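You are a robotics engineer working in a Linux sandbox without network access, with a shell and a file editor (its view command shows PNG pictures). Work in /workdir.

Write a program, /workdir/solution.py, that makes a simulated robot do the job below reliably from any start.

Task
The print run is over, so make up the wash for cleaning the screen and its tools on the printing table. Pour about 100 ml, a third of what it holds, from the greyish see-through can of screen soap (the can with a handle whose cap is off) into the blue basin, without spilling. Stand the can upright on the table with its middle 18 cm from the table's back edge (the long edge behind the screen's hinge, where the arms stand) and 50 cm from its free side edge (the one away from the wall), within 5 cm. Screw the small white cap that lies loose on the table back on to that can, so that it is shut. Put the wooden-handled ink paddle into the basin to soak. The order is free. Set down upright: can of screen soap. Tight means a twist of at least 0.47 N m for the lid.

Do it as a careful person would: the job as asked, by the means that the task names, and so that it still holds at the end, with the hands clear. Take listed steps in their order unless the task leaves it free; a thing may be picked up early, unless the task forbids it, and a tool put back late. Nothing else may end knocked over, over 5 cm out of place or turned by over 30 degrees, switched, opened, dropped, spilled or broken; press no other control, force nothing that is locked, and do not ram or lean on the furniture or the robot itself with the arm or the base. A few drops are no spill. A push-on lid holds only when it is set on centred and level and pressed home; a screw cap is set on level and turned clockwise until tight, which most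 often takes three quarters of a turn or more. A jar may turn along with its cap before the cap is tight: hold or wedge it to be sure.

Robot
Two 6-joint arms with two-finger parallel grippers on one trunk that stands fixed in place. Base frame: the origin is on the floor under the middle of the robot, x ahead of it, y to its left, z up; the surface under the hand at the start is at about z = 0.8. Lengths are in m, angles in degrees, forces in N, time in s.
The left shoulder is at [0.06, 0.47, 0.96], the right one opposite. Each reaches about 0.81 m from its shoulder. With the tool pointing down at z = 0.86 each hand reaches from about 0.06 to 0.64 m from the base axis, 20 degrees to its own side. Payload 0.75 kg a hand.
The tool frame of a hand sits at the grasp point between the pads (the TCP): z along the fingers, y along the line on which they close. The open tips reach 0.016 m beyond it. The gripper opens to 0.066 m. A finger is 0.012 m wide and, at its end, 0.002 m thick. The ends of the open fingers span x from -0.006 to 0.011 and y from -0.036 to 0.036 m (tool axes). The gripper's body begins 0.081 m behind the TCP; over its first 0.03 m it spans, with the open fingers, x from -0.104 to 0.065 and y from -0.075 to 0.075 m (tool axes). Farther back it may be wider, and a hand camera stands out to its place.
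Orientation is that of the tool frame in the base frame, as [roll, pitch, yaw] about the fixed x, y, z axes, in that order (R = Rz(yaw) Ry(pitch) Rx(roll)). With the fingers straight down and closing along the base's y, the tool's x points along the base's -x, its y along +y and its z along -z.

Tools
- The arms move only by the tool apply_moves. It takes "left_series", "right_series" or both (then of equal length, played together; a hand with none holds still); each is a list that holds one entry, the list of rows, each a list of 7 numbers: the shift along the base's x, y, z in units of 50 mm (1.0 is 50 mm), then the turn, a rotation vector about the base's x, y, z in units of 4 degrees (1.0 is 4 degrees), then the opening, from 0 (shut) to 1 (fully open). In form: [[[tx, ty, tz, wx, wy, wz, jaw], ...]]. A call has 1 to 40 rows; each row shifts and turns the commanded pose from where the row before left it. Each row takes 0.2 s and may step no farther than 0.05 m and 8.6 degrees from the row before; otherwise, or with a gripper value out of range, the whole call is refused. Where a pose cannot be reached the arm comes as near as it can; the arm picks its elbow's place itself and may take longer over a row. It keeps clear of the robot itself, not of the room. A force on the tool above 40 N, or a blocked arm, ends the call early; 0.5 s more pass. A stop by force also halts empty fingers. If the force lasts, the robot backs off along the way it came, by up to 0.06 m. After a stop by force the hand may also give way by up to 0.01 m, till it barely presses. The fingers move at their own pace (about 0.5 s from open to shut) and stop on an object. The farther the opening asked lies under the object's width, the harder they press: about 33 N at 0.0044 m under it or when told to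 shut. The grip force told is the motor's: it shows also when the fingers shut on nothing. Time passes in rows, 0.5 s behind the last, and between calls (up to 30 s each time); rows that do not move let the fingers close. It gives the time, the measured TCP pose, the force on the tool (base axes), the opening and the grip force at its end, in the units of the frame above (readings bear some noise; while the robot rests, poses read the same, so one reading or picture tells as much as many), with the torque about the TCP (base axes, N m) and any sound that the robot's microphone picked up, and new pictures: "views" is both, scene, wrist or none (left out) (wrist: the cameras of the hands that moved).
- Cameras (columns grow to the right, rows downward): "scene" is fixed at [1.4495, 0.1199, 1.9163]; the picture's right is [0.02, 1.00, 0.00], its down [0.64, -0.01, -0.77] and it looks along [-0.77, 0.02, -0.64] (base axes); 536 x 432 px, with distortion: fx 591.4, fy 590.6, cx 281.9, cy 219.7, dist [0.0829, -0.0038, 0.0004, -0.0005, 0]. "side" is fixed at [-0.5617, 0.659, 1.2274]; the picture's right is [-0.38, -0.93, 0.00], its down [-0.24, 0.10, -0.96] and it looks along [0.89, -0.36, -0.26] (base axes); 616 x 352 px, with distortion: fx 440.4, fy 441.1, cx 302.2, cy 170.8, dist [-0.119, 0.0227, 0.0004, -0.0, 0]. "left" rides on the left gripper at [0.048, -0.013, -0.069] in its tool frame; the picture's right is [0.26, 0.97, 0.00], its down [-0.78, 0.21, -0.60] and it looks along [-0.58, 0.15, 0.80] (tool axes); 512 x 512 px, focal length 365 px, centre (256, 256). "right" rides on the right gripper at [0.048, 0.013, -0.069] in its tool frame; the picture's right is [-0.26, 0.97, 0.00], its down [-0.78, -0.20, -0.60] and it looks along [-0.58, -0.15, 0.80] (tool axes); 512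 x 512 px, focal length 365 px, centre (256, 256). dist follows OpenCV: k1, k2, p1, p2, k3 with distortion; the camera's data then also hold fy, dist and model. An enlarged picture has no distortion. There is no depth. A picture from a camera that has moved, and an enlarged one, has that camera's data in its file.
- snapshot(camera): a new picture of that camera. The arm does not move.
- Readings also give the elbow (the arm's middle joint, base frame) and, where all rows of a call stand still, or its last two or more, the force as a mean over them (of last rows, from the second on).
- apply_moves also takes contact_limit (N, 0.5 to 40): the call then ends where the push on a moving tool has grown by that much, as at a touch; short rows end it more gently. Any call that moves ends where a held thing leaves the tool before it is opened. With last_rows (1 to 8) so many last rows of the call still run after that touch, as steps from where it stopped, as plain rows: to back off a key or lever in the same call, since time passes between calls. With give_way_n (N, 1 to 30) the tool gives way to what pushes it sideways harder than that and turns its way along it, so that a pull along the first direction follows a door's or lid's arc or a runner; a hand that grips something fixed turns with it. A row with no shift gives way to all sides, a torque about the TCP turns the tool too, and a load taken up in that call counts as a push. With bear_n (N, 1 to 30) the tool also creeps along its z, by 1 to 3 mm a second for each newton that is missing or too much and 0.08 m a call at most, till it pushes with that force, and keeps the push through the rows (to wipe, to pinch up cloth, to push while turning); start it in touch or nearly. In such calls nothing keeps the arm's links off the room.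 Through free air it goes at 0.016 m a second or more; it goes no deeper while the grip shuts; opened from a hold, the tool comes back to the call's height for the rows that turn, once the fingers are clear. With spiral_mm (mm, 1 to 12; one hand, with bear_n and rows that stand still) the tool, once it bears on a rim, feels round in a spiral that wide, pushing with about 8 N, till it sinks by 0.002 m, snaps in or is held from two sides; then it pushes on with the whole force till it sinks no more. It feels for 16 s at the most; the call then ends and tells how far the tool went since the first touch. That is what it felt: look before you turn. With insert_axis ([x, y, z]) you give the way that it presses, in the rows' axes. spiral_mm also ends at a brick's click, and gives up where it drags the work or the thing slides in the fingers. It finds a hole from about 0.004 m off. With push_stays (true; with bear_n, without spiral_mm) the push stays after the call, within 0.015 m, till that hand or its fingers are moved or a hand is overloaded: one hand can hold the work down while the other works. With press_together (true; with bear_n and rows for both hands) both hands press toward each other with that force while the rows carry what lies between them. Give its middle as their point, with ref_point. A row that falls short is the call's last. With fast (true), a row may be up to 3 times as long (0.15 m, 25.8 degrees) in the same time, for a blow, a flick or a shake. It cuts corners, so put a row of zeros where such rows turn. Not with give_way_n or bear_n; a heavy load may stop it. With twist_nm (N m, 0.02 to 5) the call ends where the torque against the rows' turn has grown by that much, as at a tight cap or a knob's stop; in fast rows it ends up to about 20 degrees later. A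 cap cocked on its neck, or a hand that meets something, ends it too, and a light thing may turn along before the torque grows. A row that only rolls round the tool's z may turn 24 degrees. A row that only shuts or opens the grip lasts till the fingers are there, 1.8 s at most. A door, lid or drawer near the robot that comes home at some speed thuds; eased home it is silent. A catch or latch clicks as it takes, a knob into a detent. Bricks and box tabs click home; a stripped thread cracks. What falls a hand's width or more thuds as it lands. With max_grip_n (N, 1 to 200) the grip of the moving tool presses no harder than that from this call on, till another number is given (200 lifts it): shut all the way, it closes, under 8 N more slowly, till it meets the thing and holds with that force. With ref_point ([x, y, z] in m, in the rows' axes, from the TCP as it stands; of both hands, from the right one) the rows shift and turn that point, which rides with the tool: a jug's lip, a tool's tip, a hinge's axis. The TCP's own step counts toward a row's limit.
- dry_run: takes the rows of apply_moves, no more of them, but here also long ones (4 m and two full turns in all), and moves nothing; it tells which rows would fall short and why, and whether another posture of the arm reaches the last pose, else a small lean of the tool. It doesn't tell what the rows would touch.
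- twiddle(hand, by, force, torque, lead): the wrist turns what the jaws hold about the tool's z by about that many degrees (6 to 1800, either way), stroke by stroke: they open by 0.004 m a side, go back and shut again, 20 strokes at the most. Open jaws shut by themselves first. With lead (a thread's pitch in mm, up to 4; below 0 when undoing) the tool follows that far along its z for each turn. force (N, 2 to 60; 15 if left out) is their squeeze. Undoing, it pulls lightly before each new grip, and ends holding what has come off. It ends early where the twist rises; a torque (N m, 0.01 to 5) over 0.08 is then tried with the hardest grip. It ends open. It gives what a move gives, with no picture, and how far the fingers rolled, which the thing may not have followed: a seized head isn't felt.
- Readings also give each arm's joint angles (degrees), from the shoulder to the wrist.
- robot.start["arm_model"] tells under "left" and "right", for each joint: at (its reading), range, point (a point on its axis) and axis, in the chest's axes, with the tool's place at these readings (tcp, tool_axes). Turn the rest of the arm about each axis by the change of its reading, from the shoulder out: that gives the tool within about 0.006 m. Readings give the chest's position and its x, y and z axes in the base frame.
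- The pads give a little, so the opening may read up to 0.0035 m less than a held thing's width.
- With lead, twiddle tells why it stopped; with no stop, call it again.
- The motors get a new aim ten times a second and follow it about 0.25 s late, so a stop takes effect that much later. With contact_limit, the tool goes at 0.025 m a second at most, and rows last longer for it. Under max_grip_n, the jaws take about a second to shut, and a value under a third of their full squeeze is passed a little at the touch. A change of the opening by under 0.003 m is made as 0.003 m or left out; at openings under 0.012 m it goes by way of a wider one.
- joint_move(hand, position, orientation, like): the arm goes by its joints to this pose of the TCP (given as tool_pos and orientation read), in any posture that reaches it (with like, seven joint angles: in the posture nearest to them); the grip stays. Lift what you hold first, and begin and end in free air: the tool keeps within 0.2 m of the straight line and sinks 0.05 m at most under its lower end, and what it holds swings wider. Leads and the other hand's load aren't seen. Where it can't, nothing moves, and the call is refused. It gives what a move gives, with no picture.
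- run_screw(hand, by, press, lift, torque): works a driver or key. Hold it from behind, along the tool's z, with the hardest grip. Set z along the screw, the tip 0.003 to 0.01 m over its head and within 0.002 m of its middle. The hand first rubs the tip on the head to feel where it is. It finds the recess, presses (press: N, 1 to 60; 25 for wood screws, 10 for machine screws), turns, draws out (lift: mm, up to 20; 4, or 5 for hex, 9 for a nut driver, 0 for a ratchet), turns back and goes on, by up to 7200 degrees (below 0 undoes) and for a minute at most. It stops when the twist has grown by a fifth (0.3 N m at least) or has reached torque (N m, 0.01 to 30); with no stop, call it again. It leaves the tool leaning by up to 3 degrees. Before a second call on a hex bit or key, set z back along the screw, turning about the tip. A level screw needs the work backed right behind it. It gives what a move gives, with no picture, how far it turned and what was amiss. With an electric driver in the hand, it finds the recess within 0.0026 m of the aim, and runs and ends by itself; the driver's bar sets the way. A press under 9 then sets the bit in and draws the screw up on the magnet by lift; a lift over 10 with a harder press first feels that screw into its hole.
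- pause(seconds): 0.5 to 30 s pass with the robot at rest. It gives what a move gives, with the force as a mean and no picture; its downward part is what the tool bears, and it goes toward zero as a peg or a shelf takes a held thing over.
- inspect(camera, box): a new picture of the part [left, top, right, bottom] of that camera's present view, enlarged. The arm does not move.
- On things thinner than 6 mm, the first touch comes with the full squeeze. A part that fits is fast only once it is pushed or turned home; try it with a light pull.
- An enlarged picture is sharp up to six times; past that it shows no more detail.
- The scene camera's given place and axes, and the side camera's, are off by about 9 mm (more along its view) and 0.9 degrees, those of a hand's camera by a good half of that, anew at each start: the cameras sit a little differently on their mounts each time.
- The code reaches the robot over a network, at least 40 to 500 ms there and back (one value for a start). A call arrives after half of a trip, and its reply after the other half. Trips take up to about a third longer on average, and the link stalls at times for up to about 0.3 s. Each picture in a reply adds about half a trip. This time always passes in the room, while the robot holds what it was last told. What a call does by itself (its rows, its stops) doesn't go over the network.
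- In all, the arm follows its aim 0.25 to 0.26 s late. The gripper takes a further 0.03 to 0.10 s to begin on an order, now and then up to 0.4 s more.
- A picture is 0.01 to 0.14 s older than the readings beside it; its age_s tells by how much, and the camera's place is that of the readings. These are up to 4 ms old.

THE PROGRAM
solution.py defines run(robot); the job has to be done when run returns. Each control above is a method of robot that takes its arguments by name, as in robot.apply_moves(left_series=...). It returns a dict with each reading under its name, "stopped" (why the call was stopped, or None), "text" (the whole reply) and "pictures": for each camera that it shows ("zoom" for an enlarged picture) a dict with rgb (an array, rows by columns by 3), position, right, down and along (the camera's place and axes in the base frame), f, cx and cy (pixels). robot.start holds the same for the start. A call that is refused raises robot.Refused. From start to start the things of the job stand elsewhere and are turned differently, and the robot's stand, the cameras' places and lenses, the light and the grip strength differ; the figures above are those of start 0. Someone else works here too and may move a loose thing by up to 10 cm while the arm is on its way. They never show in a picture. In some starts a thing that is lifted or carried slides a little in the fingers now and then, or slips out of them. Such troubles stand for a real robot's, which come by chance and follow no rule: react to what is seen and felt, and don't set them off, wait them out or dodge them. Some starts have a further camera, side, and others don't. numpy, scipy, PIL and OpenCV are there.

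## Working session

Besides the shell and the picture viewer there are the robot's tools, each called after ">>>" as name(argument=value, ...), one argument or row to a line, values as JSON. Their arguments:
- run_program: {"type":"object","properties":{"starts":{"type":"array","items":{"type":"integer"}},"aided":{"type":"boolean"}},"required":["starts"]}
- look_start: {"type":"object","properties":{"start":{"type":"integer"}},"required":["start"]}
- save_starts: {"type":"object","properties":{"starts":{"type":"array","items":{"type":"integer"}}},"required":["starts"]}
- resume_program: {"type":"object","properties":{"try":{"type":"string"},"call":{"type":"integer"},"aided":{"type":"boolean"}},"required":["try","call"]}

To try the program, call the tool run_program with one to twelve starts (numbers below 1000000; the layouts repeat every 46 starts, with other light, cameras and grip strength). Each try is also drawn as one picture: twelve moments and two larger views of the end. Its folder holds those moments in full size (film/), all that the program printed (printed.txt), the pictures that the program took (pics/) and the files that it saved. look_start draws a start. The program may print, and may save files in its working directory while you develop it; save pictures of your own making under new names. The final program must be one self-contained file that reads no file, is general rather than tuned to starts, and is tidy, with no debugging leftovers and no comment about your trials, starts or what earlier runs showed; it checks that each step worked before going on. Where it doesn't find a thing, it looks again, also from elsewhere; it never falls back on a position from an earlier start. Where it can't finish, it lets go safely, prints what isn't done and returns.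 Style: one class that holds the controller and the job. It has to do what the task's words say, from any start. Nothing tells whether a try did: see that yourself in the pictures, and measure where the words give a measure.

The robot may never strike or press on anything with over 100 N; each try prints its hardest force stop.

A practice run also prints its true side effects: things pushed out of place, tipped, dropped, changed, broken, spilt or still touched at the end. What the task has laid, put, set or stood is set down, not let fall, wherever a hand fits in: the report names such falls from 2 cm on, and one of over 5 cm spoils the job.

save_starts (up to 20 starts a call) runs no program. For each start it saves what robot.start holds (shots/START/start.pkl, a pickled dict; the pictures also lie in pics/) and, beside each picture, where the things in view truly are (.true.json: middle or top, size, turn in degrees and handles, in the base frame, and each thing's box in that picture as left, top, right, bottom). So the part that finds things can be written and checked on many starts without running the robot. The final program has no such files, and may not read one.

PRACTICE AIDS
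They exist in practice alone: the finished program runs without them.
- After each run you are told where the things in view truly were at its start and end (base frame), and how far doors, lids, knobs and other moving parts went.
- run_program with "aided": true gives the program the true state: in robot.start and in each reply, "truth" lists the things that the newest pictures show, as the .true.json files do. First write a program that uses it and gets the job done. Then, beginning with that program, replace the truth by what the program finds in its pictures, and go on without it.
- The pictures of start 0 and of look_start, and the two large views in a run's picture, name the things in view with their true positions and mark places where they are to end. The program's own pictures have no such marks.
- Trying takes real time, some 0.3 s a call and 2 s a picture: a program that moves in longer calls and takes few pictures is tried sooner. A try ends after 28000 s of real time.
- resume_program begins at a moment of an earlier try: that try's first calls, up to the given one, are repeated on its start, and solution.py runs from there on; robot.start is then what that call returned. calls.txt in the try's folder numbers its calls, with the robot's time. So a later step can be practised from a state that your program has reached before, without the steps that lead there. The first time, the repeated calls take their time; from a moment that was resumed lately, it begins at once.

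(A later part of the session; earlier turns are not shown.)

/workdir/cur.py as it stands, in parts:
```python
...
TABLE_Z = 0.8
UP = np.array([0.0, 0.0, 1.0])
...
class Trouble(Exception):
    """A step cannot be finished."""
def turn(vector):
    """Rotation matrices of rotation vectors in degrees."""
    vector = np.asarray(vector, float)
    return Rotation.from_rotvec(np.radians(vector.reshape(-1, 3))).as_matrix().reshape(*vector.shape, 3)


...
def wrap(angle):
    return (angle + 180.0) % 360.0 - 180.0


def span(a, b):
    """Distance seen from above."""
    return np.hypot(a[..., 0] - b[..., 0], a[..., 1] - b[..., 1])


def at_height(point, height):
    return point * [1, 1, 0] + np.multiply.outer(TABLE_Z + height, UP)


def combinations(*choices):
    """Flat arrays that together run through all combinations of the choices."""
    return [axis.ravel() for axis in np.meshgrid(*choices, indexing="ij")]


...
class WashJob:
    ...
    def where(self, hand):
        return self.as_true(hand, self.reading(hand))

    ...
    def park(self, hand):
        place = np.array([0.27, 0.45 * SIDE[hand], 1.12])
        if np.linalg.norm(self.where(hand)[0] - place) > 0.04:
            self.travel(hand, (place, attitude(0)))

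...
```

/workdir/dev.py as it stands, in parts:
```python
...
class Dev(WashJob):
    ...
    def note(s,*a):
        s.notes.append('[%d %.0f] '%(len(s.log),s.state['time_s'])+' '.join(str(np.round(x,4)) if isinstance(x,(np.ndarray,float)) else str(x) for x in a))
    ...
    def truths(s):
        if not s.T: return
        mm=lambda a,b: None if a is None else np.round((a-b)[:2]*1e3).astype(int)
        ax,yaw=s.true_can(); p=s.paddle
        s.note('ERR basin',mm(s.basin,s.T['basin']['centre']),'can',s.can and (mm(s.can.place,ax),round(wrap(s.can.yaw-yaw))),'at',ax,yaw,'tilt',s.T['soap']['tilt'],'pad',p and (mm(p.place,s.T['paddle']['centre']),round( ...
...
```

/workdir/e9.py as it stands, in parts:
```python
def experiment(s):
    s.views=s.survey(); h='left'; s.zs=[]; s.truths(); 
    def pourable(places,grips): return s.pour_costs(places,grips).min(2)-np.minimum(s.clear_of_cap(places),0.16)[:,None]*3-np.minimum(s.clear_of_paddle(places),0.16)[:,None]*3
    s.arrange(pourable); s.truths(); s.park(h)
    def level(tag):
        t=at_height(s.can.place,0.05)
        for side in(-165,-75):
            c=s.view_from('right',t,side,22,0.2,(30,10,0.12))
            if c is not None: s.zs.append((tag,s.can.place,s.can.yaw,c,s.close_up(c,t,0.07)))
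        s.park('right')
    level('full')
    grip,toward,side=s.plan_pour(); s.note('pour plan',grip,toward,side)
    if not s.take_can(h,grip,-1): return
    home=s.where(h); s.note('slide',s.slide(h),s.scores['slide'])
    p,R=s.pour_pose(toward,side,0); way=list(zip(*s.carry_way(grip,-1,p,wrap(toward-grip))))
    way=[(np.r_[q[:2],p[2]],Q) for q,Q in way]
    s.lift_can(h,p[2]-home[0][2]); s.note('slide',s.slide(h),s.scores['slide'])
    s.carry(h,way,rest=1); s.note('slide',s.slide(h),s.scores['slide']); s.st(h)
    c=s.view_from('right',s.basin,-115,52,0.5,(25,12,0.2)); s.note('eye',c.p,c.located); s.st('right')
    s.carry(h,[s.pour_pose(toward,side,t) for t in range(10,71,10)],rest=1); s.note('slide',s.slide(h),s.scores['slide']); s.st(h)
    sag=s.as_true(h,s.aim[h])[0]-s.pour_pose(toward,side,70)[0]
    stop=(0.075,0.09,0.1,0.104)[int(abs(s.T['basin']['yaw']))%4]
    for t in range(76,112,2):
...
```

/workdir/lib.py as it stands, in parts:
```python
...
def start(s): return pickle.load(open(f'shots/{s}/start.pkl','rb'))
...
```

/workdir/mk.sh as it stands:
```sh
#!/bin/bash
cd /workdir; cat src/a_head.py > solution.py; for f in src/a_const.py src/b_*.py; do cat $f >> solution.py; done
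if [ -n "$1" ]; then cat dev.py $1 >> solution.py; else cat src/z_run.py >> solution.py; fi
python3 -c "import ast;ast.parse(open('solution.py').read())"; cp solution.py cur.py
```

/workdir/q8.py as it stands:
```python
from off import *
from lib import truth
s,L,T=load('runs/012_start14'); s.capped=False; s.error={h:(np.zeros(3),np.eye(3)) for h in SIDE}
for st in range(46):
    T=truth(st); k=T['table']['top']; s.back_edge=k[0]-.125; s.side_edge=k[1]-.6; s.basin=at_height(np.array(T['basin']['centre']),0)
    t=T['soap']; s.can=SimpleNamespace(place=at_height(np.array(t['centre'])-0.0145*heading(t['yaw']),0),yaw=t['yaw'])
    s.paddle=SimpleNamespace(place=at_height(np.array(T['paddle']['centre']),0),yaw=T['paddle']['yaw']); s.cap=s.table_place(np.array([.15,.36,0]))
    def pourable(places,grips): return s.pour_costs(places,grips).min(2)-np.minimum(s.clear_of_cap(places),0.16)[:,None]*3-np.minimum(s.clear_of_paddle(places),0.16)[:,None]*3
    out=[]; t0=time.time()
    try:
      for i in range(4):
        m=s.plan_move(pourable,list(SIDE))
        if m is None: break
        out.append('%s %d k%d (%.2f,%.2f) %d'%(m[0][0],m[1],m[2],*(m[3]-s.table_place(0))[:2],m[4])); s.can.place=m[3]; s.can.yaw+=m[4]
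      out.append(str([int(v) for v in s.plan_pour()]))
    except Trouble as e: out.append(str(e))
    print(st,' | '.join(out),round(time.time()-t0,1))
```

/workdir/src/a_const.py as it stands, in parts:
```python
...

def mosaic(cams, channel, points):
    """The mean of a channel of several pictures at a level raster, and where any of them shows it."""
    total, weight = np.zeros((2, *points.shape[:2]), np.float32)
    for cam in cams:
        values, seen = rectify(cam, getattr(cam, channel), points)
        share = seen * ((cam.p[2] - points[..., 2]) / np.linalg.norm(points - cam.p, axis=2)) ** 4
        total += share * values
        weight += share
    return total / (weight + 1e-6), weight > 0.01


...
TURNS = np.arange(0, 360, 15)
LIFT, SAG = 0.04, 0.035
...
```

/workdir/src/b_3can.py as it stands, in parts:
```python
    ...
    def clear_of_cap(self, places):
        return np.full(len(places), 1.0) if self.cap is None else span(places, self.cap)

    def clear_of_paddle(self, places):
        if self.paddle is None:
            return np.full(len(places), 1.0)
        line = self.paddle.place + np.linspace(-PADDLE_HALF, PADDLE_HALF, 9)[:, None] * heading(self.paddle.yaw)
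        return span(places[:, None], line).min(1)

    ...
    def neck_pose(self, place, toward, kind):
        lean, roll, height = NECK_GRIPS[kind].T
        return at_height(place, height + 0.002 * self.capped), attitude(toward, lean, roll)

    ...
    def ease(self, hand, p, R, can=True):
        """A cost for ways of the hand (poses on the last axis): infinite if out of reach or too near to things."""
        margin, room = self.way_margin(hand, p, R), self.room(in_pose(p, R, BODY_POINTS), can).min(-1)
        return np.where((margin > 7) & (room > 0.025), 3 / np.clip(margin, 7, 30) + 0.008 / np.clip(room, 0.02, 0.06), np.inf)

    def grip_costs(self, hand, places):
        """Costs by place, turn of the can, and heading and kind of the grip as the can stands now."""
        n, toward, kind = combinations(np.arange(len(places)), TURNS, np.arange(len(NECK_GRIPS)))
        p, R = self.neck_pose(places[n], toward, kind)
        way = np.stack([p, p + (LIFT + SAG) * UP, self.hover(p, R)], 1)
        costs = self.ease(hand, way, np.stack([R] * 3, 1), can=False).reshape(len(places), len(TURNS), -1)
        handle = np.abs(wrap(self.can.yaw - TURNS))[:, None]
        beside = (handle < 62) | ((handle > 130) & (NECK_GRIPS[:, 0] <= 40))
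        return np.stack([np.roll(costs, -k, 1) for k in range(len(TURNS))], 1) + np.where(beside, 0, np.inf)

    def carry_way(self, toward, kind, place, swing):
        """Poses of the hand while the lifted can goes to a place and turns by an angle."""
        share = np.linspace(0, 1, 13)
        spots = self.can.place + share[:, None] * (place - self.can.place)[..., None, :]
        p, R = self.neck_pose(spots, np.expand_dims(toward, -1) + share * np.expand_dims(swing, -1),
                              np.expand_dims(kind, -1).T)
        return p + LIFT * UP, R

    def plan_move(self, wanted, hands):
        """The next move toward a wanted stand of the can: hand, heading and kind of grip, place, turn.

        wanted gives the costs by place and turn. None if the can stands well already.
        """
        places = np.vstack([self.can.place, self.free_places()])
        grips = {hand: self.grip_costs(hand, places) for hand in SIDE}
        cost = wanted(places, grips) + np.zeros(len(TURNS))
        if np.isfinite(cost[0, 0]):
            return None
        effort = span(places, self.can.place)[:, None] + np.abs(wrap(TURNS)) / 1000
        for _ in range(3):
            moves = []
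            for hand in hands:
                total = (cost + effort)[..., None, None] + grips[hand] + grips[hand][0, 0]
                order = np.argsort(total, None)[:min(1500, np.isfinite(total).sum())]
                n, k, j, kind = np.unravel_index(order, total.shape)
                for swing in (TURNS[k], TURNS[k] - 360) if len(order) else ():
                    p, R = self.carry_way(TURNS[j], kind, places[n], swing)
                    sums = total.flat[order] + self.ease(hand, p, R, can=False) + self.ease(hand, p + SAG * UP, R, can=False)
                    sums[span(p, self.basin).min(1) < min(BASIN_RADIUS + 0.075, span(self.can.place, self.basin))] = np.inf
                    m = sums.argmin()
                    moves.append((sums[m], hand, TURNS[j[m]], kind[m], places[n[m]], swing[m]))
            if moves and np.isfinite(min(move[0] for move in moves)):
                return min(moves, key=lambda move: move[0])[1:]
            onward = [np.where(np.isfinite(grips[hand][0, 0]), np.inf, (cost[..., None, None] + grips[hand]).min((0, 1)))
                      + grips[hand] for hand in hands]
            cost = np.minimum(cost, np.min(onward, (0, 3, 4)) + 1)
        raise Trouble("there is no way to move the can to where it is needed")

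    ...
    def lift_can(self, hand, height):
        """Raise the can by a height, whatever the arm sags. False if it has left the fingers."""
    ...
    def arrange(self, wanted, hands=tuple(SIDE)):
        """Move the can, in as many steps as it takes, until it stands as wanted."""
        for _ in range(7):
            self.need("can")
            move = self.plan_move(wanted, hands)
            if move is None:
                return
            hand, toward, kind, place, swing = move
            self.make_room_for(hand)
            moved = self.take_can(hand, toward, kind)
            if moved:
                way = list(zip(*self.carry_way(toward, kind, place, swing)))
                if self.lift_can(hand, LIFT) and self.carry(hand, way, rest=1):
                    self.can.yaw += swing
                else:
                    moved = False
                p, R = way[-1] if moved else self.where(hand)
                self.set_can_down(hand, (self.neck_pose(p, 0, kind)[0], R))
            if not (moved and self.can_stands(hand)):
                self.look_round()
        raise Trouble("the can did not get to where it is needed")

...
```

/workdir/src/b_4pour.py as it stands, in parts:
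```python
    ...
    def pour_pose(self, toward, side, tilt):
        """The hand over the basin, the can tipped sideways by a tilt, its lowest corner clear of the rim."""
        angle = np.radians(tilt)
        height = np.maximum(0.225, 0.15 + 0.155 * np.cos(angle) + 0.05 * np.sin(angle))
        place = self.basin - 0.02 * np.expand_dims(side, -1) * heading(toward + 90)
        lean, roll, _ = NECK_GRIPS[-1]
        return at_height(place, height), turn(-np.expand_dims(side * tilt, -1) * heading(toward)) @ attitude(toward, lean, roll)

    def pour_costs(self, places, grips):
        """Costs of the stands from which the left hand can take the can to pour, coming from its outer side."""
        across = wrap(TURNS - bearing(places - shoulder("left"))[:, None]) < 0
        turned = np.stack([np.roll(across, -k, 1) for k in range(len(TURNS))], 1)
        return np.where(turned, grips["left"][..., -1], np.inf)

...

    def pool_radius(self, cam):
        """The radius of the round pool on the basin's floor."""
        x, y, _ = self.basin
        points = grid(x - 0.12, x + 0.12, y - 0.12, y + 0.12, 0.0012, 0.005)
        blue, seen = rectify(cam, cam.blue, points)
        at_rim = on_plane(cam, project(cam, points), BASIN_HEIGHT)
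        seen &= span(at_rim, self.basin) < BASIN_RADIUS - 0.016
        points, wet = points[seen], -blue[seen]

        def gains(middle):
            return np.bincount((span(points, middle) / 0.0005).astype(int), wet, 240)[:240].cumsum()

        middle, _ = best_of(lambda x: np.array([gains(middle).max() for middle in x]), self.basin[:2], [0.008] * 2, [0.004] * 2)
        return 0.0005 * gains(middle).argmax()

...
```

```bash
cd /workdir && python3 - <<'E'
p='/workdir/src/b_3can.py'; s=open(p).read()
i=s.index('    def carry_way('); j=s.index('    def plan_move(')
s=s[:i]+'''    def carry_way(self, start, toward, kind, place, swing):
        """Poses of the hand while the lifted can goes from a start to a place and turns by an angle."""
        share = np.linspace(0, 1, 13)
        spots = start[..., None, :] + share[:, None] * (place - start)[..., None, :]
        p, R = self.neck_pose(spots, np.expand_dims(toward, -1) + share * np.expand_dims(swing, -1),
                              np.expand_dims(kind, -1).T)
        return p + LIFT * UP, R

'''+s[j:]
s=s.replace("self.carry_way(TURNS[j], kind, places[n], swing)","self.carry_way(self.can.place, TURNS[j], kind, places[n], swing)")
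s=s.replace("self.carry_way(toward, kind, place, swing)","self.carry_way(self.can.place, toward, kind, place, swing)")
s=s.replace('''        return np.stack([np.roll(costs, -k, 1) for k in range(len(TURNS))], 1) + np.where(beside, 0, np.inf)''','''        return by_turn(costs) + np.where(beside, 0, np.inf)''')
open(p,'w').write(s)
p='/workdir/src/a_const.py'; s=open(p).read()
s=s.replace('''def mosaic(''','''def by_turn(costs):
    """From costs by place and heading of a hand: costs by place, turn of the can, and heading before that turn."""
    return np.stack([np.roll(costs, -k, 1) for k in range(costs.shape[1])], 1)


def mosaic(''')
open(p,'w').write(s)
p='/workdir/src/b_4pour.py'; s=open(p).read()
i=s.index('    def pour_costs('); j=s.index('    def pool_radius(')
s=s[:i]+'''    def plan_tilt(self):
        """The heading of the left hand over the basin, and the side to which it tips the can."""
        toward, side = combinations(np.arange(-105, -29, 7.5), (-1, 1))
        p, R = self.pour_pose(toward[:, None], side[:, None], np.arange(0, 111, 10))
        costs = self.ease("left", p + SAG * UP, R, can=False) + 0.1 * (side > 0) + np.abs(toward + 70) / 500
        if not np.isfinite(costs.min()):
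            raise Trouble("the left arm cannot tip the can over the basin")
        return toward[costs.argmin()], side[costs.argmin()]

    def pour_way(self, start, grip):
        """Poses of the hand from a stand of the can to over the basin, rising as it comes near."""
        toward, side = self.plan_tilt()
        end = self.pour_pose(toward, side, 0)[0]
        p, R = self.carry_way(start, grip, -1, end, wrap(toward - grip))
        return at_height(p, np.interp(span(p, self.basin), [0.27, 0.45], [end[2] - TABLE_Z, 0.2])), R

    def pour_costs(self, places, grips):
        """Costs by place, turn of the can and heading of the grip with which the left hand would pour."""
        n, grip = combinations(np.arange(len(places)), TURNS)
        p, R = self.pour_way(places[n], grip)
        return grips["left"][..., -1] + by_turn(self.ease("left", p + SAG * UP, R, can=False).reshape(len(places), -1))

    def roomy(self, places):
        """A cost for standing the can near the cap or the paddle."""
        return -3 * (np.minimum(self.clear_of_cap(places), 0.16) + np.minimum(self.clear_of_paddle(places), 0.16))[:, None]

    def plan_pour(self):
        """Bring the can to where it can be taken for pouring; gives the heading of that grip."""
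        self.arrange(lambda places, grips: self.pour_costs(places, grips).min(2) + self.roomy(places))
        places = self.can.place[None]
        return TURNS[self.pour_costs(places, {"left": self.grip_costs("left", places)})[0, 0].argmin()]

'''+s[j:]
open(p,'w').write(s)
p='/workdir/e9.py'; s=open(p).read()
i=s.index('    def pourable'); j=s.index('    def level')
s=s[:i]+'    grip=s.plan_pour(); s.truths(); s.park(h)\n'+s[j:]
s=s.replace("grip,toward,side=s.plan_pour();","toward,side=s.plan_tilt();")
i=s.index('    p,R=s.pour_pose(toward,side,0); way'); j=s.index("; s.note('slide'",i)
s=s[:i]+'    way=list(zip(*s.pour_way(s.can.place,grip)))\n    s.lift_can(h,way[0][0][2]-home[0][2])'+s[j:]
open(p,'w').write(s)
p='/workdir/q8.py'; s=open(p).read()
i=s.index('    def pourable'); j=s.index('    out=[]')
s=s[:i]+'    pourable=lambda places, grips: s.pour_costs(places, grips).min(2) + s.roomy(places)\n'+s[j:]
s=s.replace("s.plan_pour()","s.plan_tilt()")
open(p,'w').write(s)
E
./mk.sh e9.py; python3 q8.py | cut -c1-110
```

```text
0 l 345 k3 (0.18,0.50) 30 | [-67, -1] 0.4
1 l 345 k3 (0.22,0.52) 15 | [-67, -1] 0.4
2 [-67, -1] 0.2
3 l 330 k1 (0.18,0.53) -45 | r 45 k4 (0.14,0.26) -90 | [-67, -1] 0.6
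4 r 30 k3 (0.08,0.26) -105 | [-67, -1] 0.4
5 r 15 k5 (0.22,0.42) -30 | [-67, -1] 0.3
6 l 30 k1 (0.20,0.50) -90 | [-67, -1] 0.6
7 [-67, -1] 0.2
8 l 0 k3 (0.24,0.48) 0 | [-67, -1] 0.4
9 r 75 k3 (0.22,0.42) 0 | [-67, -1] 0.3
10 l 330 k1 (0.20,0.50) -30 | [-67, -1] 0.6
11 [-67, -1] 0.2
12 r 60 k1 (0.22,0.44) -30 | [-67, -1] 0.4
13 l 345 k3 (0.24,0.46) 0 | [-67, -1] 0.5
14 [-60, -1] 0.2
15 l 0 k3 (0.24,0.48) 0 | [-67, -1] 0.3
16 [-67, -1] 0.2
17 [-67, -1] 0.1
18 l 15 k1 (0.24,0.50) -75 | [-67, -1] 0.5
19 l 300 k1 (0.14,0.50) 90 | [-67, -1] 0.4
20 r 60 k3 (0.08,0.26) 105 | [-67, -1] 0.3
21 r 15 k3 (0.16,0.52) 15 | [-67, -1] 0.3
22 l 315 k1 (0.20,0.54) 0 | [-67, -1] 0.5
23 l 315 k1 (0.18,0.48) 15 | [-67, -1] 0.3
24 r 75 k5 (0.22,0.42) 0 | r 45 k1 (0.08,0.26) -120 | [-67, -1] 0.5
25 r 30 k5 (0.16,0.22) -75 | [-67, -1] 0.3
26 [-67, -1] 0.1
27 l 330 k3 (0.14,0.54) 75 | [-67, -1] 0.3
28 l 0 k1 (0.12,0.46) -75 | [-67, -1] 0.5
29 l 345 k3 (0.20,0.50) 15 | [-67, -1] 0.4
30 l 345 k3 (0.24,0.44) 0 | [-67, -1] 0.4
31 l 345 k3 (0.22,0.50) 30 | [-67, -1] 0.4
32 [-67, -1] 0.2
33 r 90 k1 (0.24,0.34) -105 | [-75, -1] 0.4
34 [-67, -1] 0.2
35 [-67, -1] 0.2
36 r 75 k5 (0.22,0.30) 0 | r 90 k1 (0.22,0.30) -105 | [-67, -1] 0.4
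37 l 270 k1 (0.12,0.50) 90 | [-67, -1] 0.4
38 r 90 k4 (0.14,0.46) 0 | l 225 k1 (0.22,0.44) 120 | [-67, -1] 0.6
39 [-67, -1] 0.2
40 l 300 k1 (0.18,0.48) 60 | [-67, -1] 0.4
41 l 0 k1 (0.22,0.50) -60 | [-67, -1] 0.5
42 l 285 k3 (0.22,0.50) 0 | [-67, -1] 0.5
43 r 60 k1 (0.18,0.46) -60 | [-67, -1] 0.3
44 l 315 k1 (0.24,0.48) 0 | [-67, -1] 0.5
45 r 15 k4 (0.24,0.42) -15 | [-67, -1] 0.2
```

>>> run_program(
  starts=[95,96,100,105,14,135],
  aided=true,
)

```text
start 95: the program ran to its end; ended at 234 s after 146 calls; force stops 0; side effects: none; picture: runs/013_start95/film.png
truly, at the start (base frame, m): can of screen soap middle [0.491, 0.124, 0.881], turned 111.0 degrees; blue basin middle [0.48, 0.36, 0.856], turned 90.0 degrees; back strip of the printing table top [0.445, 0.18, 0.8], turned 90.0 degrees; ink paddle middle [0.38, 0.05, 0.806], turned 90.0 degrees; lid middle [0.47, -0.06, 0.808], turned 90.0 degrees
truly, at the end (base frame, m): can of screen soap middle [0.573, -0.003, 0.881], turned -3.0 degrees; blue basin middle [0.48, 0.36, 0.856], turned 90.0 degrees; back strip of the printing table top [0.445, 0.18, 0.8], turned 90.0 degrees; ink paddle middle [0.38, 0.05, 0.806], turned 90.0 degrees

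start 96: the program ran to its end; ended at 168 s after 105 calls; force stops 2, the hardest at 40 N; side effects: cleaner can is still touched; picture: runs/013_start96/film.png
truly, at the start (base frame, m): can of screen soap middle [0.462, 0.01, 0.881], turned 67.0 degrees; blue basin middle [0.407, 0.398, 0.856], turned 80.0 degrees; back strip of the printing table top [0.395, 0.13, 0.8], turned 90.0 degrees; ink paddle middle [0.32, 0.06, 0.806], turned -106.0 degrees
truly, at the end (base frame, m): can of screen soap middle [0.361, -0.209, 0.932], turned -30.0 degrees; blue basin middle [0.407, 0.398, 0.856], turned 80.0 degrees; back strip of the printing table top [0.395, 0.13, 0.8], turned 90.0 degrees; ink paddle middle [0.32, 0.06, 0.806], turned -106.0 degrees; lid middle [0.42, -0.11, 0.808], turned 90.0 degrees; roll of grey tape middle [0.572, -0.35, 0.812], turned 90.0 degrees; pink squeegee middle [0.68, -0.221, 0.81], turned -74.0 degrees; small squeegee middle [0.694, -0.396, 0.81], turned 152.0 degrees
 experiment(s)
         ~~~~~~~~~~^^^
  File "solution.py", line 1075, in experiment
    c=s.view_from('right',s.basin,-115,52,0.5,(25,12,0.2)); s.note('eye',c.p,c.located); s.st('right')
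  File "solution.py", line 614, in view_from
    return self.view(hand, target, eyes, np.square(steps).sum(0))
           ~~~~~~~~~^^^^^^^^^^^^^^^^^^^^^^^^^^^^^^^^^^^^^^^^^^^^^
  File "solution.py", line 606, in view
    self.travel(hand, (p[cost.argmin()], R[cost.argmin()]), rest=3)
    ~~~~~~~~~~~^^^^^^^^^^^^^^^^^^^^^^^^^^^^^^^^^^^^^^^^^^^^^^^^^^^^
  File "solution.py", line 455, in travel
    raise Trouble(f"the {hand} arm was stopped on its way")
<run_path>.Trouble: the right arm was stopped on its way

start 100: the program ran to its end; ended at 244 s after 143 calls; force stops 0; side effects: none; picture: runs/013_start100/film.png
truly, at the start (base frame, m): can of screen soap middle [0.48, 0.116, 0.881], turned -149.0 degrees; blue basin middle [0.411, 0.394, 0.856], turned -15.0 degrees; back strip of the printing table top [0.395, 0.18, 0.8], turned 90.0 degrees; ink paddle middle [0.33, 0.05, 0.806], turned 90.0 degrees
truly, at the end (base frame, m): can of screen soap middle [0.467, 0.06, 0.881], turned -146.0 degrees; blue basin middle [0.411, 0.394, 0.856], turned -15.0 degrees; back strip of the printing table top [0.395, 0.18, 0.8], turned 90.0 degrees; ink paddle middle [0.33, 0.05, 0.806], turned 90.0 degrees

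start 105: the program ran to its end; ended at 225 s after 141 calls; force stops 0; side effects: none; picture: runs/013_start105/film.png
truly, at the start (base frame, m): can of screen soap middle [0.509, 0.064, 0.881], turned -49.0 degrees; blue basin middle [0.406, 0.383, 0.856], turned 19.0 degrees; back strip of the printing table top [0.395, 0.18, 0.8], turned 90.0 degrees; ink paddle middle [0.309, 0.041, 0.806], turned 107.0 degrees; lid middle [0.42, -0.06, 0.808], turned 90.0 degrees
truly, at the end (base frame, m): can of screen soap middle [0.52, 0.045, 0.881], turned -49.0 degrees; blue basin middle [0.406, 0.383, 0.856], turned 19.0 degrees; back strip of the printing table top [0.395, 0.18, 0.8], turned 90.0 degrees; ink paddle middle [0.309, 0.041, 0.806], turned 107.0 degrees

start 14: the program ran to its end; ended at 190 s after 120 calls; force stops 0; side effects: none; picture: runs/013_start14/film.png
truly, at the start (base frame, m): can of screen soap middle [0.532, -0.022, 0.881], turned -62.0 degrees; blue basin middle [0.401, 0.482, 0.856], turned -175.0 degrees; back strip of the printing table top [0.395, 0.18, 0.8], turned 90.0 degrees; ink paddle middle [0.324, -0.062, 0.806], turned -86.0 degrees; lid middle [0.42, -0.06, 0.808], turned 90.0 degrees
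truly, at the end (base frame, m): can of screen soap middle [0.534, -0.028, 0.881], turned -60.0 degrees; blue basin middle [0.401, 0.482, 0.856], turned -175.0 degrees; back strip of the printing table top [0.395, 0.18, 0.8], turned 90.0 degrees; ink paddle middle [0.324, -0.062, 0.806], turned -86.0 degrees

start 135: the program ran to its end; ended at 219 s after 143 calls; force stops 2, the hardest at 40 N; side effects: spilled 194 ml or g; basin was pushed out of place; something was spilt; picture: runs/013_start135/film.png
truly, at the start (base frame, m): can of screen soap middle [0.577, -0.185, 0.881], turned 41.0 degrees; blue basin middle [0.468, 0.224, 0.856], turned -77.0 degrees; back strip of the printing table top [0.445, 0.03, 0.8], turned 90.0 degrees; ink paddle middle [0.366, -0.153, 0.806], turned 96.0 degrees
truly, at the end (base frame, m): can of screen soap middle [0.505, -0.153, 0.881], turned -40.0 degrees; blue basin middle [0.388, 0.284, 0.856], turned -76.0 degrees; back strip of the printing table top [0.445, 0.03, 0.8], turned 90.0 degrees; ink paddle middle [0.366, -0.153, 0.806], turned 96.0 degrees; lid middle [0.47, -0.21, 0.808], turned 90.0 degrees
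```

```bash
cd /workdir; for s in 96 135 95; do echo == $s; grep -vE "look (left|right) [0-9]{2}|pool|^ |^Trace" runs/013_start$s/notes.txt | sed 's/array//g; s/np.int64//g; s/np.float64//g' | cut -c1-230; done
```

```text
== 96
[20 25] ERR basin [ 2 -5] can (([ 3, -5]), 0) at [ 0.4563 -0.0033  0.8   ] 67.0 tilt 0 pad (([ 3, -5]), -1) cap [ 3 -5]
[20 25] MOVE ('right', (60), (1), ([ 0.352, -0.196,  0.8  ]), (-105))
[22 35] top [ 0.4585 -0.0099  0.966 ] 0.69
[24 37] top [ 0.4581 -0.0103  0.9664] 0.69
[29 42] top [ 0.4592 -0.0095  0.9647] 0.95
[34 48] TAKE True right p [ 0.4598 -0.0088  0.9616] lag [ -0.1  -0.4 -23.8] [-1.3  1.6 -0.1] F [19.6, 19.8, 5.0] T [-0.23, 0.43, 0.11] w 0.0328 33.0 q [ 46  41  48  11  72 -12]
[36 51]   ! apply_moves stopped in row 6 (right hand): the force on the tool passed its limit at 40 N (the readings are from after the stop); the commanded pose is now the measured one ['stops so far: 1, the hardest at 40 N', 'sto
[38 53]   ! apply_moves None ['stops so far: 1, the hardest at 40 N']
[39 54]   ! apply_moves None ['stops so far: 1, the hardest at 40 N']
[39 54] letgo right p [ 0.4534 -0.0224  0.9818] lag [ 1.3  0.4 -0.1] [-0.1 -0.1 -0.1] F [-21.2, -21.2, -10.1] T [0.4, -0.19, -0.03] w 0.0328 33.0 q [46 42 42  8 81 -3]
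[40 56]   ! apply_moves None ['stops so far: 1, the hardest at 40 N']
[41 57]   ! apply_moves None ['stops so far: 1, the hardest at 40 N']
[41 57] LOOKROUND
[42 61]   ! apply_moves None ['stops so far: 1, the hardest at 40 N']
[43 62]   ! apply_moves None ['stops so far: 1, the hardest at 40 N']
[45 65]   ! apply_moves None ['stops so far: 1, the hardest at 40 N']
[47 68]   ! apply_moves None ['stops so far: 1, the hardest at 40 N']
[49 71]   ! apply_moves None ['stops so far: 1, the hardest at 40 N']
[51 74]   ! apply_moves None ['stops so far: 1, the hardest at 40 N']
[52 76]   ! apply_moves None ['stops so far: 1, the hardest at 40 N']
[54 80]   ! apply_moves None ['stops so far: 1, the hardest at 40 N']
[56 82]   ! apply_moves None ['stops so far: 1, the hardest at 40 N']
[58 86]   ! apply_moves None ['stops so far: 1, the hardest at 40 N']
[60 89]   ! apply_moves None ['stops so far: 1, the hardest at 40 N']
[60 89] ERR basin [ 2 -5] can (([ 3, -5]), 0) at [ 0.4378 -0.0316  0.8   ] 60.0 tilt 0 pad (([ 3, -6]), -1) cap [ 3 -5]
[60 89] MOVE ('right', (45), (1), ([ 0.352, -0.196,  0.8  ]), (-90))
[61 95]   ! apply_moves None ['stops so far: 1, the hardest at 40 N']
[62 95] top [ 0.4391 -0.0376  0.9674] 0.62
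[63 97]   ! apply_moves None ['stops so far: 1, the hardest at 40 N']
[64 97] top [ 0.4395 -0.0374  0.9661] 0.55
[65 99]   ! apply_moves None ['stops so far: 1, the hardest at 40 N']
[66 100]   ! apply_moves None ['stops so far: 1, the hardest at 40 N']
[67 101]   ! apply_moves None ['stops so far: 1, the hardest at 40 N']
[68 102]   ! apply_moves None ['stops so far: 1, the hardest at 40 N']
[69 102] top [ 0.4407 -0.0362  0.9641] 0.93
[70 103]   ! apply_moves None ['stops so far: 1, the hardest at 40 N']
[71 105]   ! apply_moves None ['stops so far: 1, the hardest at 40 N']
[71 105] TAKE True right p [ 0.4405 -0.0365  0.9638] lag [ 0.2 -0.9  3.8] [-0.2 -0.4  0.2] F [-14.0, -16.8, 0.2] T [0.26, -0.36, -0.03] w 0.0312 33.2 q [47 32 64  5 65  5]
[72 107]   ! apply_moves None ['stops so far: 1, the hardest at 40 N']
[73 112]   ! apply_moves None ['stops so far: 1, the hardest at 40 N']
[75 114]   ! apply_moves None ['stops so far: 1, the hardest at 40 N']
[76 116]   ! apply_moves None ['stops so far: 1, the hardest at 40 N']
[76 116] letgo right p [ 0.3515 -0.2012  0.9647] lag [ 1.8 -1.9  9.5] [-2.5 -0.4  0.7] F [5.6, 5.9, 7.3] T [-0.25, 0.39, -0.05] w 0.0312 32.9 q [ 51  11  96 -15  77 103]
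[77 118]   ! apply_moves None ['stops so far: 1, the hardest at 40 N']
[78 119]   ! apply_moves None ['stops so far: 1, the hardest at 40 N']
[79 119] top [ 0.3512 -0.2024  0.9652] 0.73
[79 119] MOVE None
[79 119] ERR basin [ 2 -5] can (([ 2, -4]), -1) at [ 0.3493 -0.198   0.8   ] -29.0 tilt 0 pad (([ 3, -6]), -1) cap [ 3 -5]
[80 126]   ! apply_moves None ['stops so far: 1, the hardest at 40 N']
[83 134]   ! apply_moves None ['stops so far: 1, the hardest at 40 N']
[86 141]   ! apply_moves None ['stops so far: 1, the hardest at 40 N']
[86 141] pour plan 270 -67.5 -1
[87 146]   ! apply_moves None ['stops so far: 1, the hardest at 40 N']
[88 146] top [ 0.3522 -0.2016  0.9696] 0.5
[89 149]   ! apply_moves None ['stops so far: 1, the hardest at 40 N']
[90 149] top [ 0.3518 -0.2023  0.9656] 0.7
[91 151]   ! apply_moves None ['stops so far: 1, the hardest at 40 N']
[92 151] top [ 0.352  -0.2016  0.965 ] 0.82
[93 153]   ! apply_moves None ['stops so far: 1, the hardest at 40 N']
[94 154]   ! apply_moves None ['stops so far: 1, the hardest at 40 N']
[95 155]   ! apply_moves None ['stops so far: 1, the hardest at 40 N']
[96 156]   ! apply_moves None ['stops so far: 1, the hardest at 40 N']
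[97 157]   ! apply_moves None ['stops so far: 1, the hardest at 40 N']
[97 157] TAKE True left p [ 0.3518 -0.2021  0.955 ] lag [ 0.   1.4 -9.8] [1.  0.2 0.8] F [-7.0, 12.3, 4.5] T [0.23, -0.07, 0.22] w 0.0296 32.9 q [-59  52  56 -89  32 -80]
[98 157] slide -0.0013 (np.float32(0.81181806), ([-0.0439,  0.7328,  1.3262]))
[99 159]   ! apply_moves None ['stops so far: 1, the hardest at 40 N']
[100 161]   ! apply_moves None ['stops so far: 1, the hardest at 40 N']
[101 162]   ! apply_moves None ['stops so far: 1, the hardest at 40 N']
[102 162] slide -0.0017 (np.float32(0.8471792), ([0.0076, 1.4785, 1.6578]))
[103 163]   ! apply_moves stopped in row 2 (left hand): the force on the tool passed its limit at 40 N (the readings are from after the stop); the commanded pose is now the measured one ['stops so far: 2, the hardest at 40 N', 'st
[104 163] slide -0.0017 (np.float32(0.8625498), ([0.0076, 1.4785, 1.6578]))
[104 163]  left p [ 0.3563 -0.2081  1.0018] lag [0. 0. 0.] [0. 0. 0.] F [-14.0, 21.7, -5.1] T [-0.24, -0.05, 0.37] w 0.0296 33.1 q [ -59   53   43  -61   37 -111]
[105 168]   ! apply_moves None ['right hand out of reach, approached as far as the arm can: row 18 (row 18: the arm would meet the other arm; short by 0.016 m and 2.0 degrees)', 'stops so far: 2, the hardest at 40 N']
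[105 168] Traceback (most recent call last):
<run_path>.Trouble: the right arm was stopped on its way

== 135
[20 30] ERR basin [-3 -5] can (([-4, -5]), 0) at [ 0.5661 -0.1945  0.8   ] 41.0 tilt 0 pad (([-3, -4]), 0) cap [-2 -3]
[20 30] MOVE ('right', (45), (1), ([ 0.476, -0.118,  0.8  ]), (-60))
[22 38] top [ 0.5633 -0.1984  0.963 ] 0.66
[24 40] top [ 0.5635 -0.1983  0.9634] 0.64
[29 46] top [ 0.5619 -0.1992  0.963 ] 0.74
[32 51] TAKE True right p [ 0.5621 -0.2002  0.9606] lag [ -4.5  -0.9 -10.4] [-1.1  0.7  0. ] F [-18.8, -8.1, -1.9] T [0.23, -0.4, -0.05] w 0.032 32.2 q [ 26  32  63   8  66 -20]
[37 61] letgo right p [ 0.4754 -0.1158  0.9617] lag [-2.7  1.1 -7.1] [-1.6  1.1 -0.4] F [8.2, 8.3, 6.7] T [-0.25, 0.45, -0.08] w 0.032 32.1 q [ 46  35  59 -16  78  65]
[40 64] top [ 0.4742 -0.1191  0.9647] 0.53
[40 64] MOVE None
[40 64] ERR basin [-3 -5] can (([-4, -3]), 0) at [ 0.4783 -0.1163  0.8   ] -19.0 tilt 0 pad (([-3, -4]), 0) cap [-2 -3]
[47 87] pour plan 285 -67.5 -1
[49 92] top [ 0.4765 -0.1177  0.9691] 0.52
[51 95] top [ 0.4762 -0.1188  0.9639] 0.69
[54 99] top [ 0.4756 -0.1193  0.963 ] 0.77
[58 105] TAKE True left p [ 0.476  -0.1194  0.9537] lag [-1.9  2.2 -3.1] [1.3 0.5 1.2] F [-4.8, 4.9, 5.5] T [0.25, -0.08, 0.26] w 0.0295 31.9 q [ -50   47   66 -102   22  -63]
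[59 105] slide -0.0007 (np.float32(0.9114239), ([-0.2878,  0.9699,  0.6931]))
[62 110] slide 0.0028 (np.float32(0.47356385), ([-1.2239,  4.3706, -2.7724]))
[63 112]   ! apply_moves stopped in row 5 (left hand): the force on the tool passed its limit at 40 N (the readings are from after the stop); the commanded pose is now the measured one ['stops so far: 1, the hardest at 40 N', 'sto
[64 112] slide 0.0059 (np.float32(0.5284981), ([-0.9289,  4.6313, -5.8913]))
[64 112]  left p [ 0.4814 -0.1191  1.0459] lag [0. 0. 0.] [0. 0. 0.] F [-14.2, 14.7, -6.1] T [-0.23, -0.16, 0.22] w 0.0281 32.0 q [ -50   43   51  -45   29 -123]
[65 117]   ! apply_moves None ['stops so far: 1, the hardest at 40 N']
[66 117] eye [ 0.3391 -0.0572  1.1853] True
[66 117]  right p [ 0.3793 -0.0207  1.1192] lag [  0.8  -1.7 -10.1] [-1.8  0.6  0.1] F [-11.7, -12.7, -6.5] T [-0.17, 0.17, 0.2] w 0.0659 0.2 q [44 23 56 33 77 47]
[67 119]   ! apply_moves stopped in row 3 (left hand): the force on the tool passed its limit at 40 N (the readings are from after the stop); the commanded pose is now the measured one ['stops so far: 2, the hardest at 40 N', 'sto
[68 119] slide 0.0052 (np.float32(0.48430285), ([-0.5917,  1.6011, -5.1982]))
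[68 119]  left p [ 0.4787 -0.1024  0.9904] lag [0. 0. 0.] [0. 0. 0.] F [-12.4, 12.1, -4.8] T [-0.23, -0.23, 0.33] w 0.0281 32.0 q [ -49   42   60  -51   27 -114]
[69 128]   ! apply_moves None ['stops so far: 2, the hardest at 40 N']
[71 130]   ! pause None ['stops so far: 2, the hardest at 40 N']
[73 130] slide inf (np.float32(0.36184597), False)
[74 132]   ! apply_moves None ['stops so far: 2, the hardest at 40 N']
[76 134]   ! pause None ['stops so far: 2, the hardest at 40 N']
[78 135]   ! apply_moves None ['left hand out of reach, approached as far as the arm can: row 1 (row 1: joint 4 at its end (1 is at the shoulder); short by 0.006 m and 2.0 degrees)', 'stops so far: 2, the hardest at 40 N']
[80 137]   ! pause None ['stops so far: 2, the hardest at 40 N']
[82 137] slide inf (np.float32(0.33765584), False)
[83 139]   ! apply_moves None ['left hand out of reach, approached as far as the arm can: row 2 (row 2: joint 4 at its end (1 is at the shoulder); short by 0.004 m and 2.0 degrees)', 'stops so far: 2, the hardest at 40 N']
[85 141]   ! pause None ['stops so far: 2, the hardest at 40 N']
[87 142]   ! apply_moves None ['left hand out of reach, approached as far as the arm can: row 2 (row 2: joint 4 at its end (1 is at the shoulder); short by 0.004 m and 2.0 degrees)', 'stops so far: 2, the hardest at 40 N']
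[89 144]   ! pause None ['stops so far: 2, the hardest at 40 N']
[91 144] slide inf (np.float32(0.30720717), False)
[92 146]   ! apply_moves None ['left hand out of reach, approached as far as the arm can: row 2 (row 2: joint 4 at its end (1 is at the shoulder); short by 0.004 m and 2.0 degrees)', 'stops so far: 2, the hardest at 40 N']
[94 148]   ! pause None ['stops so far: 2, the hardest at 40 N']
[96 150]   ! apply_moves None ['left hand out of reach, approached as far as the arm can: row 2 (row 2: joint 4 at its end (1 is at the shoulder); short by 0.004 m and 2.0 degrees)', 'stops so far: 2, the hardest at 40 N']
[98 152]   ! pause None ['stops so far: 2, the hardest at 40 N']
[100 152] slide inf (np.float32(0.28370443), False)
[101 153]   ! apply_moves None ['left hand out of reach, approached as far as the arm can: row 2 (row 2: joint 4 at its end (1 is at the shoulder); short by 0.003 m and 2.0 degrees)', 'stops so far: 2, the hardest at 40 N']
[103 155]   ! apply_moves None ['left hand out of reach, approached as far as the arm can: row 2 (row 2: joint 4 at its end (1 is at the shoulder); short by 0.003 m and 2.0 degrees)', 'stops so far: 2, the hardest at 40 N']
[105 157]   ! apply_moves None ['left hand out of reach, approached as far as the arm can: row 2 (row 2: joint 4 at its end (1 is at the shoulder); short by 0.003 m and 2.0 degrees)', 'stops so far: 2, the hardest at 40 N']
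[107 159]   ! apply_moves None ['left hand out of reach, approached as far as the arm can: row 5 (row 5: joint 4 at its end (1 is at the shoulder); short by 0.004 m and 2.0 degrees)', 'stops so far: 2, the hardest at 40 N']
[109 160]   ! apply_moves None ['left hand out of reach, approached as far as the arm can: row 2 (row 2: joint 4 at its end (1 is at the shoulder); short by 0.004 m and 2.0 degrees)', 'stops so far: 2, the hardest at 40 N']
[111 162]   ! apply_moves None ['left hand out of reach, approached as far as the arm can: row 2 (row 2: joint 4 at its end (1 is at the shoulder); short by 0.004 m and 2.0 degrees)', 'stops so far: 2, the hardest at 40 N']
[113 163]   ! apply_moves None ['left hand out of reach, approached as far as the arm can: row 2 (row 2: joint 4 at its end (1 is at the shoulder); short by 0.004 m and 2.0 degrees)', 'stops so far: 2, the hardest at 40 N']
[115 165]   ! apply_moves None ['left hand out of reach, approached as far as the arm can: row 2 (row 2: joint 4 at its end (1 is at the shoulder); short by 0.004 m and 2.0 degrees)', 'stops so far: 2, the hardest at 40 N']
[117 166]   ! apply_moves None ['left hand out of reach, approached as far as the arm can: row 2 (row 2: joint 4 at its end (1 is at the shoulder); short by 0.003 m and 2.0 degrees)', 'stops so far: 2, the hardest at 40 N']
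[119 168]   ! apply_moves None ['left hand out of reach, approached as far as the arm can: row 4 (row 4: joint 4 at its end (1 is at the shoulder); short by 0.003 m and 2.0 degrees)', 'stops so far: 2, the hardest at 40 N']
[121 170]   ! apply_moves None ['left hand out of reach, approached as far as the arm can: row 2 (row 2: joint 4 at its end (1 is at the shoulder); short by 0.004 m and 2.0 degrees)', 'stops so far: 2, the hardest at 40 N']
[123 171]   ! apply_moves None ['left hand out of reach, approached as far as the arm can: row 2 (row 2: joint 4 at its end (1 is at the shoulder); short by 0.003 m and 5.0 degrees)', 'stops so far: 2, the hardest at 40 N']
[125 171] slide inf (np.float32(0.2998405), False)
[126 176]   ! apply_moves None ['stops so far: 2, the hardest at 40 N']
[127 184]   ! apply_moves None ['stops so far: 2, the hardest at 40 N']
[128 187]   ! apply_moves None ['stops so far: 2, the hardest at 40 N']
[129 187] slide -0.0076 (np.float32(0.42590928), ([-5.2905, 18.4184,  7.6241]))
[131 189]   ! apply_moves None ['stops so far: 2, the hardest at 40 N']
[132 191]   ! apply_moves None ['stops so far: 2, the hardest at 40 N']
[132 191] letgo left p [ 0.4768 -0.1184  0.9619] lag [1.9 1.8 8.7] [ 1.1 -0.3  1.5] F [1.1, -1.6, 3.5] T [0.11, -0.06, -0.07] w 0.0274 31.8 q [ -50   46   66 -101   19  -63]
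[133 193]   ! apply_moves None ['stops so far: 2, the hardest at 40 N']
[134 196]   ! apply_moves None ['stops so far: 2, the hardest at 40 N']
[135 196] top None 0.37
[135 196] False
[135 196] ERR basin [ 77 -65] can (([-17,  25]), 21) at [ 0.4939 -0.1437  0.8   ] -40.0 tilt 0 pad (([-3, -4]), 0) cap [-2 -3]
[136 201]   ! apply_moves None ['stops so far: 2, the hardest at 40 N']
[137 205]   ! apply_moves None ['stops so far: 2, the hardest at 40 N']
[140 214]   ! apply_moves None ['stops so far: 2, the hardest at 40 N']
[141 214] look right 0 [-1.2  1.1 -0.2] [-1.8 -1.5  1.5]
[143 219]   ! apply_moves None ['stops so far: 2, the hardest at 40 N']
== 95
[20 28] ERR basin [-1 -3] can (([2, 1]), 3) at [0.4962 0.1105 0.8   ] 111.0 tilt 0 pad (([ 3, -3]), 1) cap [ 6 -3]
[20 28] MOVE ('left', (330), (1), ([0.484, 0.118, 0.8  ]), (-45))
[22 36] top [0.4972 0.1086 0.9668] 0.5
[24 38] top [0.4969 0.1083 0.9671] 0.56
[26 40] top [0.4987 0.1082 0.9633] 0.82
[31 47] TAKE True left p [0.4999 0.1081 0.9616] lag [-3.5  1.7 -1.5] [-0.3  0.8 -0.4] F [-11.5, 9.7, 0.8] T [0.11, 0.0, 0.03] w 0.0323 33.0 q [-41  31  67   4  64 -13]
[36 56] letgo left p [0.484  0.117  0.9632] lag [-1.2 -0.1  3.6] [-0.6  1.1 -0.2] F [8.2, -5.9, 13.2] T [0.39, 0.45, -0.05] w 0.0322 33.0 q [-35  30  67 -14  70  42]
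[39 60] top [0.4804 0.1217 0.9667] 0.65
[39 60] MOVE ('left', (45), (4), ([ 0.564, -0.002,  0.8  ]), (-75))
[41 65] top [0.4799 0.1201 0.9693] 0.59
[43 68] top [0.4784 0.1198 0.9653] 0.65
[47 72] top [0.4792 0.1204 0.9647] 0.67
[48 74] TAKE True left p [0.4788 0.1206 0.9591] lag [ -3.   -0.6 -17.2] [1.6 2.1 0.5] F [13.0, -23.0, 0.4] T [0.19, 0.08, 0.4] w 0.0302 33.5 q [-58  48  53  60  96  73]
[53 86] letgo left p [ 0.5645 -0.0009  0.9633] lag [-3.   1.9 -8.1] [1.6 1.3 1.2] F [1.0, -2.1, 3.0] T [0.29, 0.24, 0.37] w 0.0298 33.2 q [-48  40  67  47  24 125]
[56 91] top [0.5589 0.0035 0.9567] 0.53
[56 91] MOVE None
[56 91] ERR basin [-1 -3] can (([1, 1]), -1) at [0.5576 0.0023 0.8   ] -5.0 tilt 0 pad (([ 3, -3]), 1) cap [ 6 -3]
[64 114] pour plan 300 -67.5 -1
[66 120] top [0.5617 0.0029 0.9706] 0.57
[68 122] top [0.5621 0.0019 0.9656] 0.68
[70 125] top [0.5619 0.0017 0.9643] 0.78
[72 128] TAKE True left p [0.5615 0.0022 0.9541] lag [-2.1  0.9 -0.4] [1.2 0.5 0.6] F [-1.7, -0.3, 4.1] T [0.39, -0.04, 0.33] w 0.0297 32.7 q [ -37   40   79 -116   26  -56]
[73 128] slide -0.001 (np.float32(0.81760687), ([ 0.5184, -0.2914,  0.974 ]))
[76 133] slide -0.0019 (np.float32(0.7922221), ([-0.5881,  1.4172,  1.948 ]))
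[78 139] slide -0.0019 (np.float32(0.7325536), ([-0.4631,  1.4172,  1.948 ]))
[78 139]  left p [0.5021 0.3661 1.1329] lag [  4.7   1.4 -17.1] [0.9 3.1 1.1] F [8.0, 0.1, -7.6] T [0.0, -0.09, 0.52] w 0.0297 32.4 q [ 11   4  99 -75  76 -85]
[80 144] eye [0.3472 0.078  1.1932] True
[80 144]  right p [0.3727 0.1086 1.121 ] lag [ 0.6 -2.8 -7.2] [-1.6  0.3 -0.6] F [-5.2, -10.3, -1.6] T [-0.35, 0.24, 0.21] w 0.0659 0.0 q [55 39 36 27 63 95]
[82 149] slide 0.0026 (np.float32(0.42308888), ([ 1.2008, -0.3896, -2.5973]))
[82 149]  left p [0.4963 0.3668 1.0643] lag [-1.1  2.1 -1.9] [-0.4  1.7  1.1] F [0.6, 0.5, 3.0] T [0.21, 0.52, 0.29] w 0.0295 32.6 q [  10    2  124 -101   64   14]
[107 167] slide inf (np.float32(0.36811662), False)
[126 182] slide inf (np.float32(0.2946986), False)
[129 189] slide -0.0019 (np.float32(0.6803085), ([-0.5881,  2.4172,  1.948 ]))
[132 200] slide -0.0019 (np.float32(0.75861037), ([-0.7131,  2.5422,  1.948 ]))
[135 204] letgo left p [0.5615 0.0006 0.9563] lag [0.2 1.7 5.3] [ 1.  -0.2  1. ] F [2.0, -2.5, 7.8] T [0.47, 0.0, 0.33] w 0.0294 31.8 q [ -38   40   78 -115   24  -57]
[138 210] top [ 0.5637 -0.0014  0.9691] 0.59
[138 210] True
[138 210] ERR basin [-1 -3] can (([5, 1]), -3) at [ 0.5585 -0.0022  0.8   ] -3.0 tilt 0 pad (([ 3, -3]), 1) cap [ 6 -3]
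```

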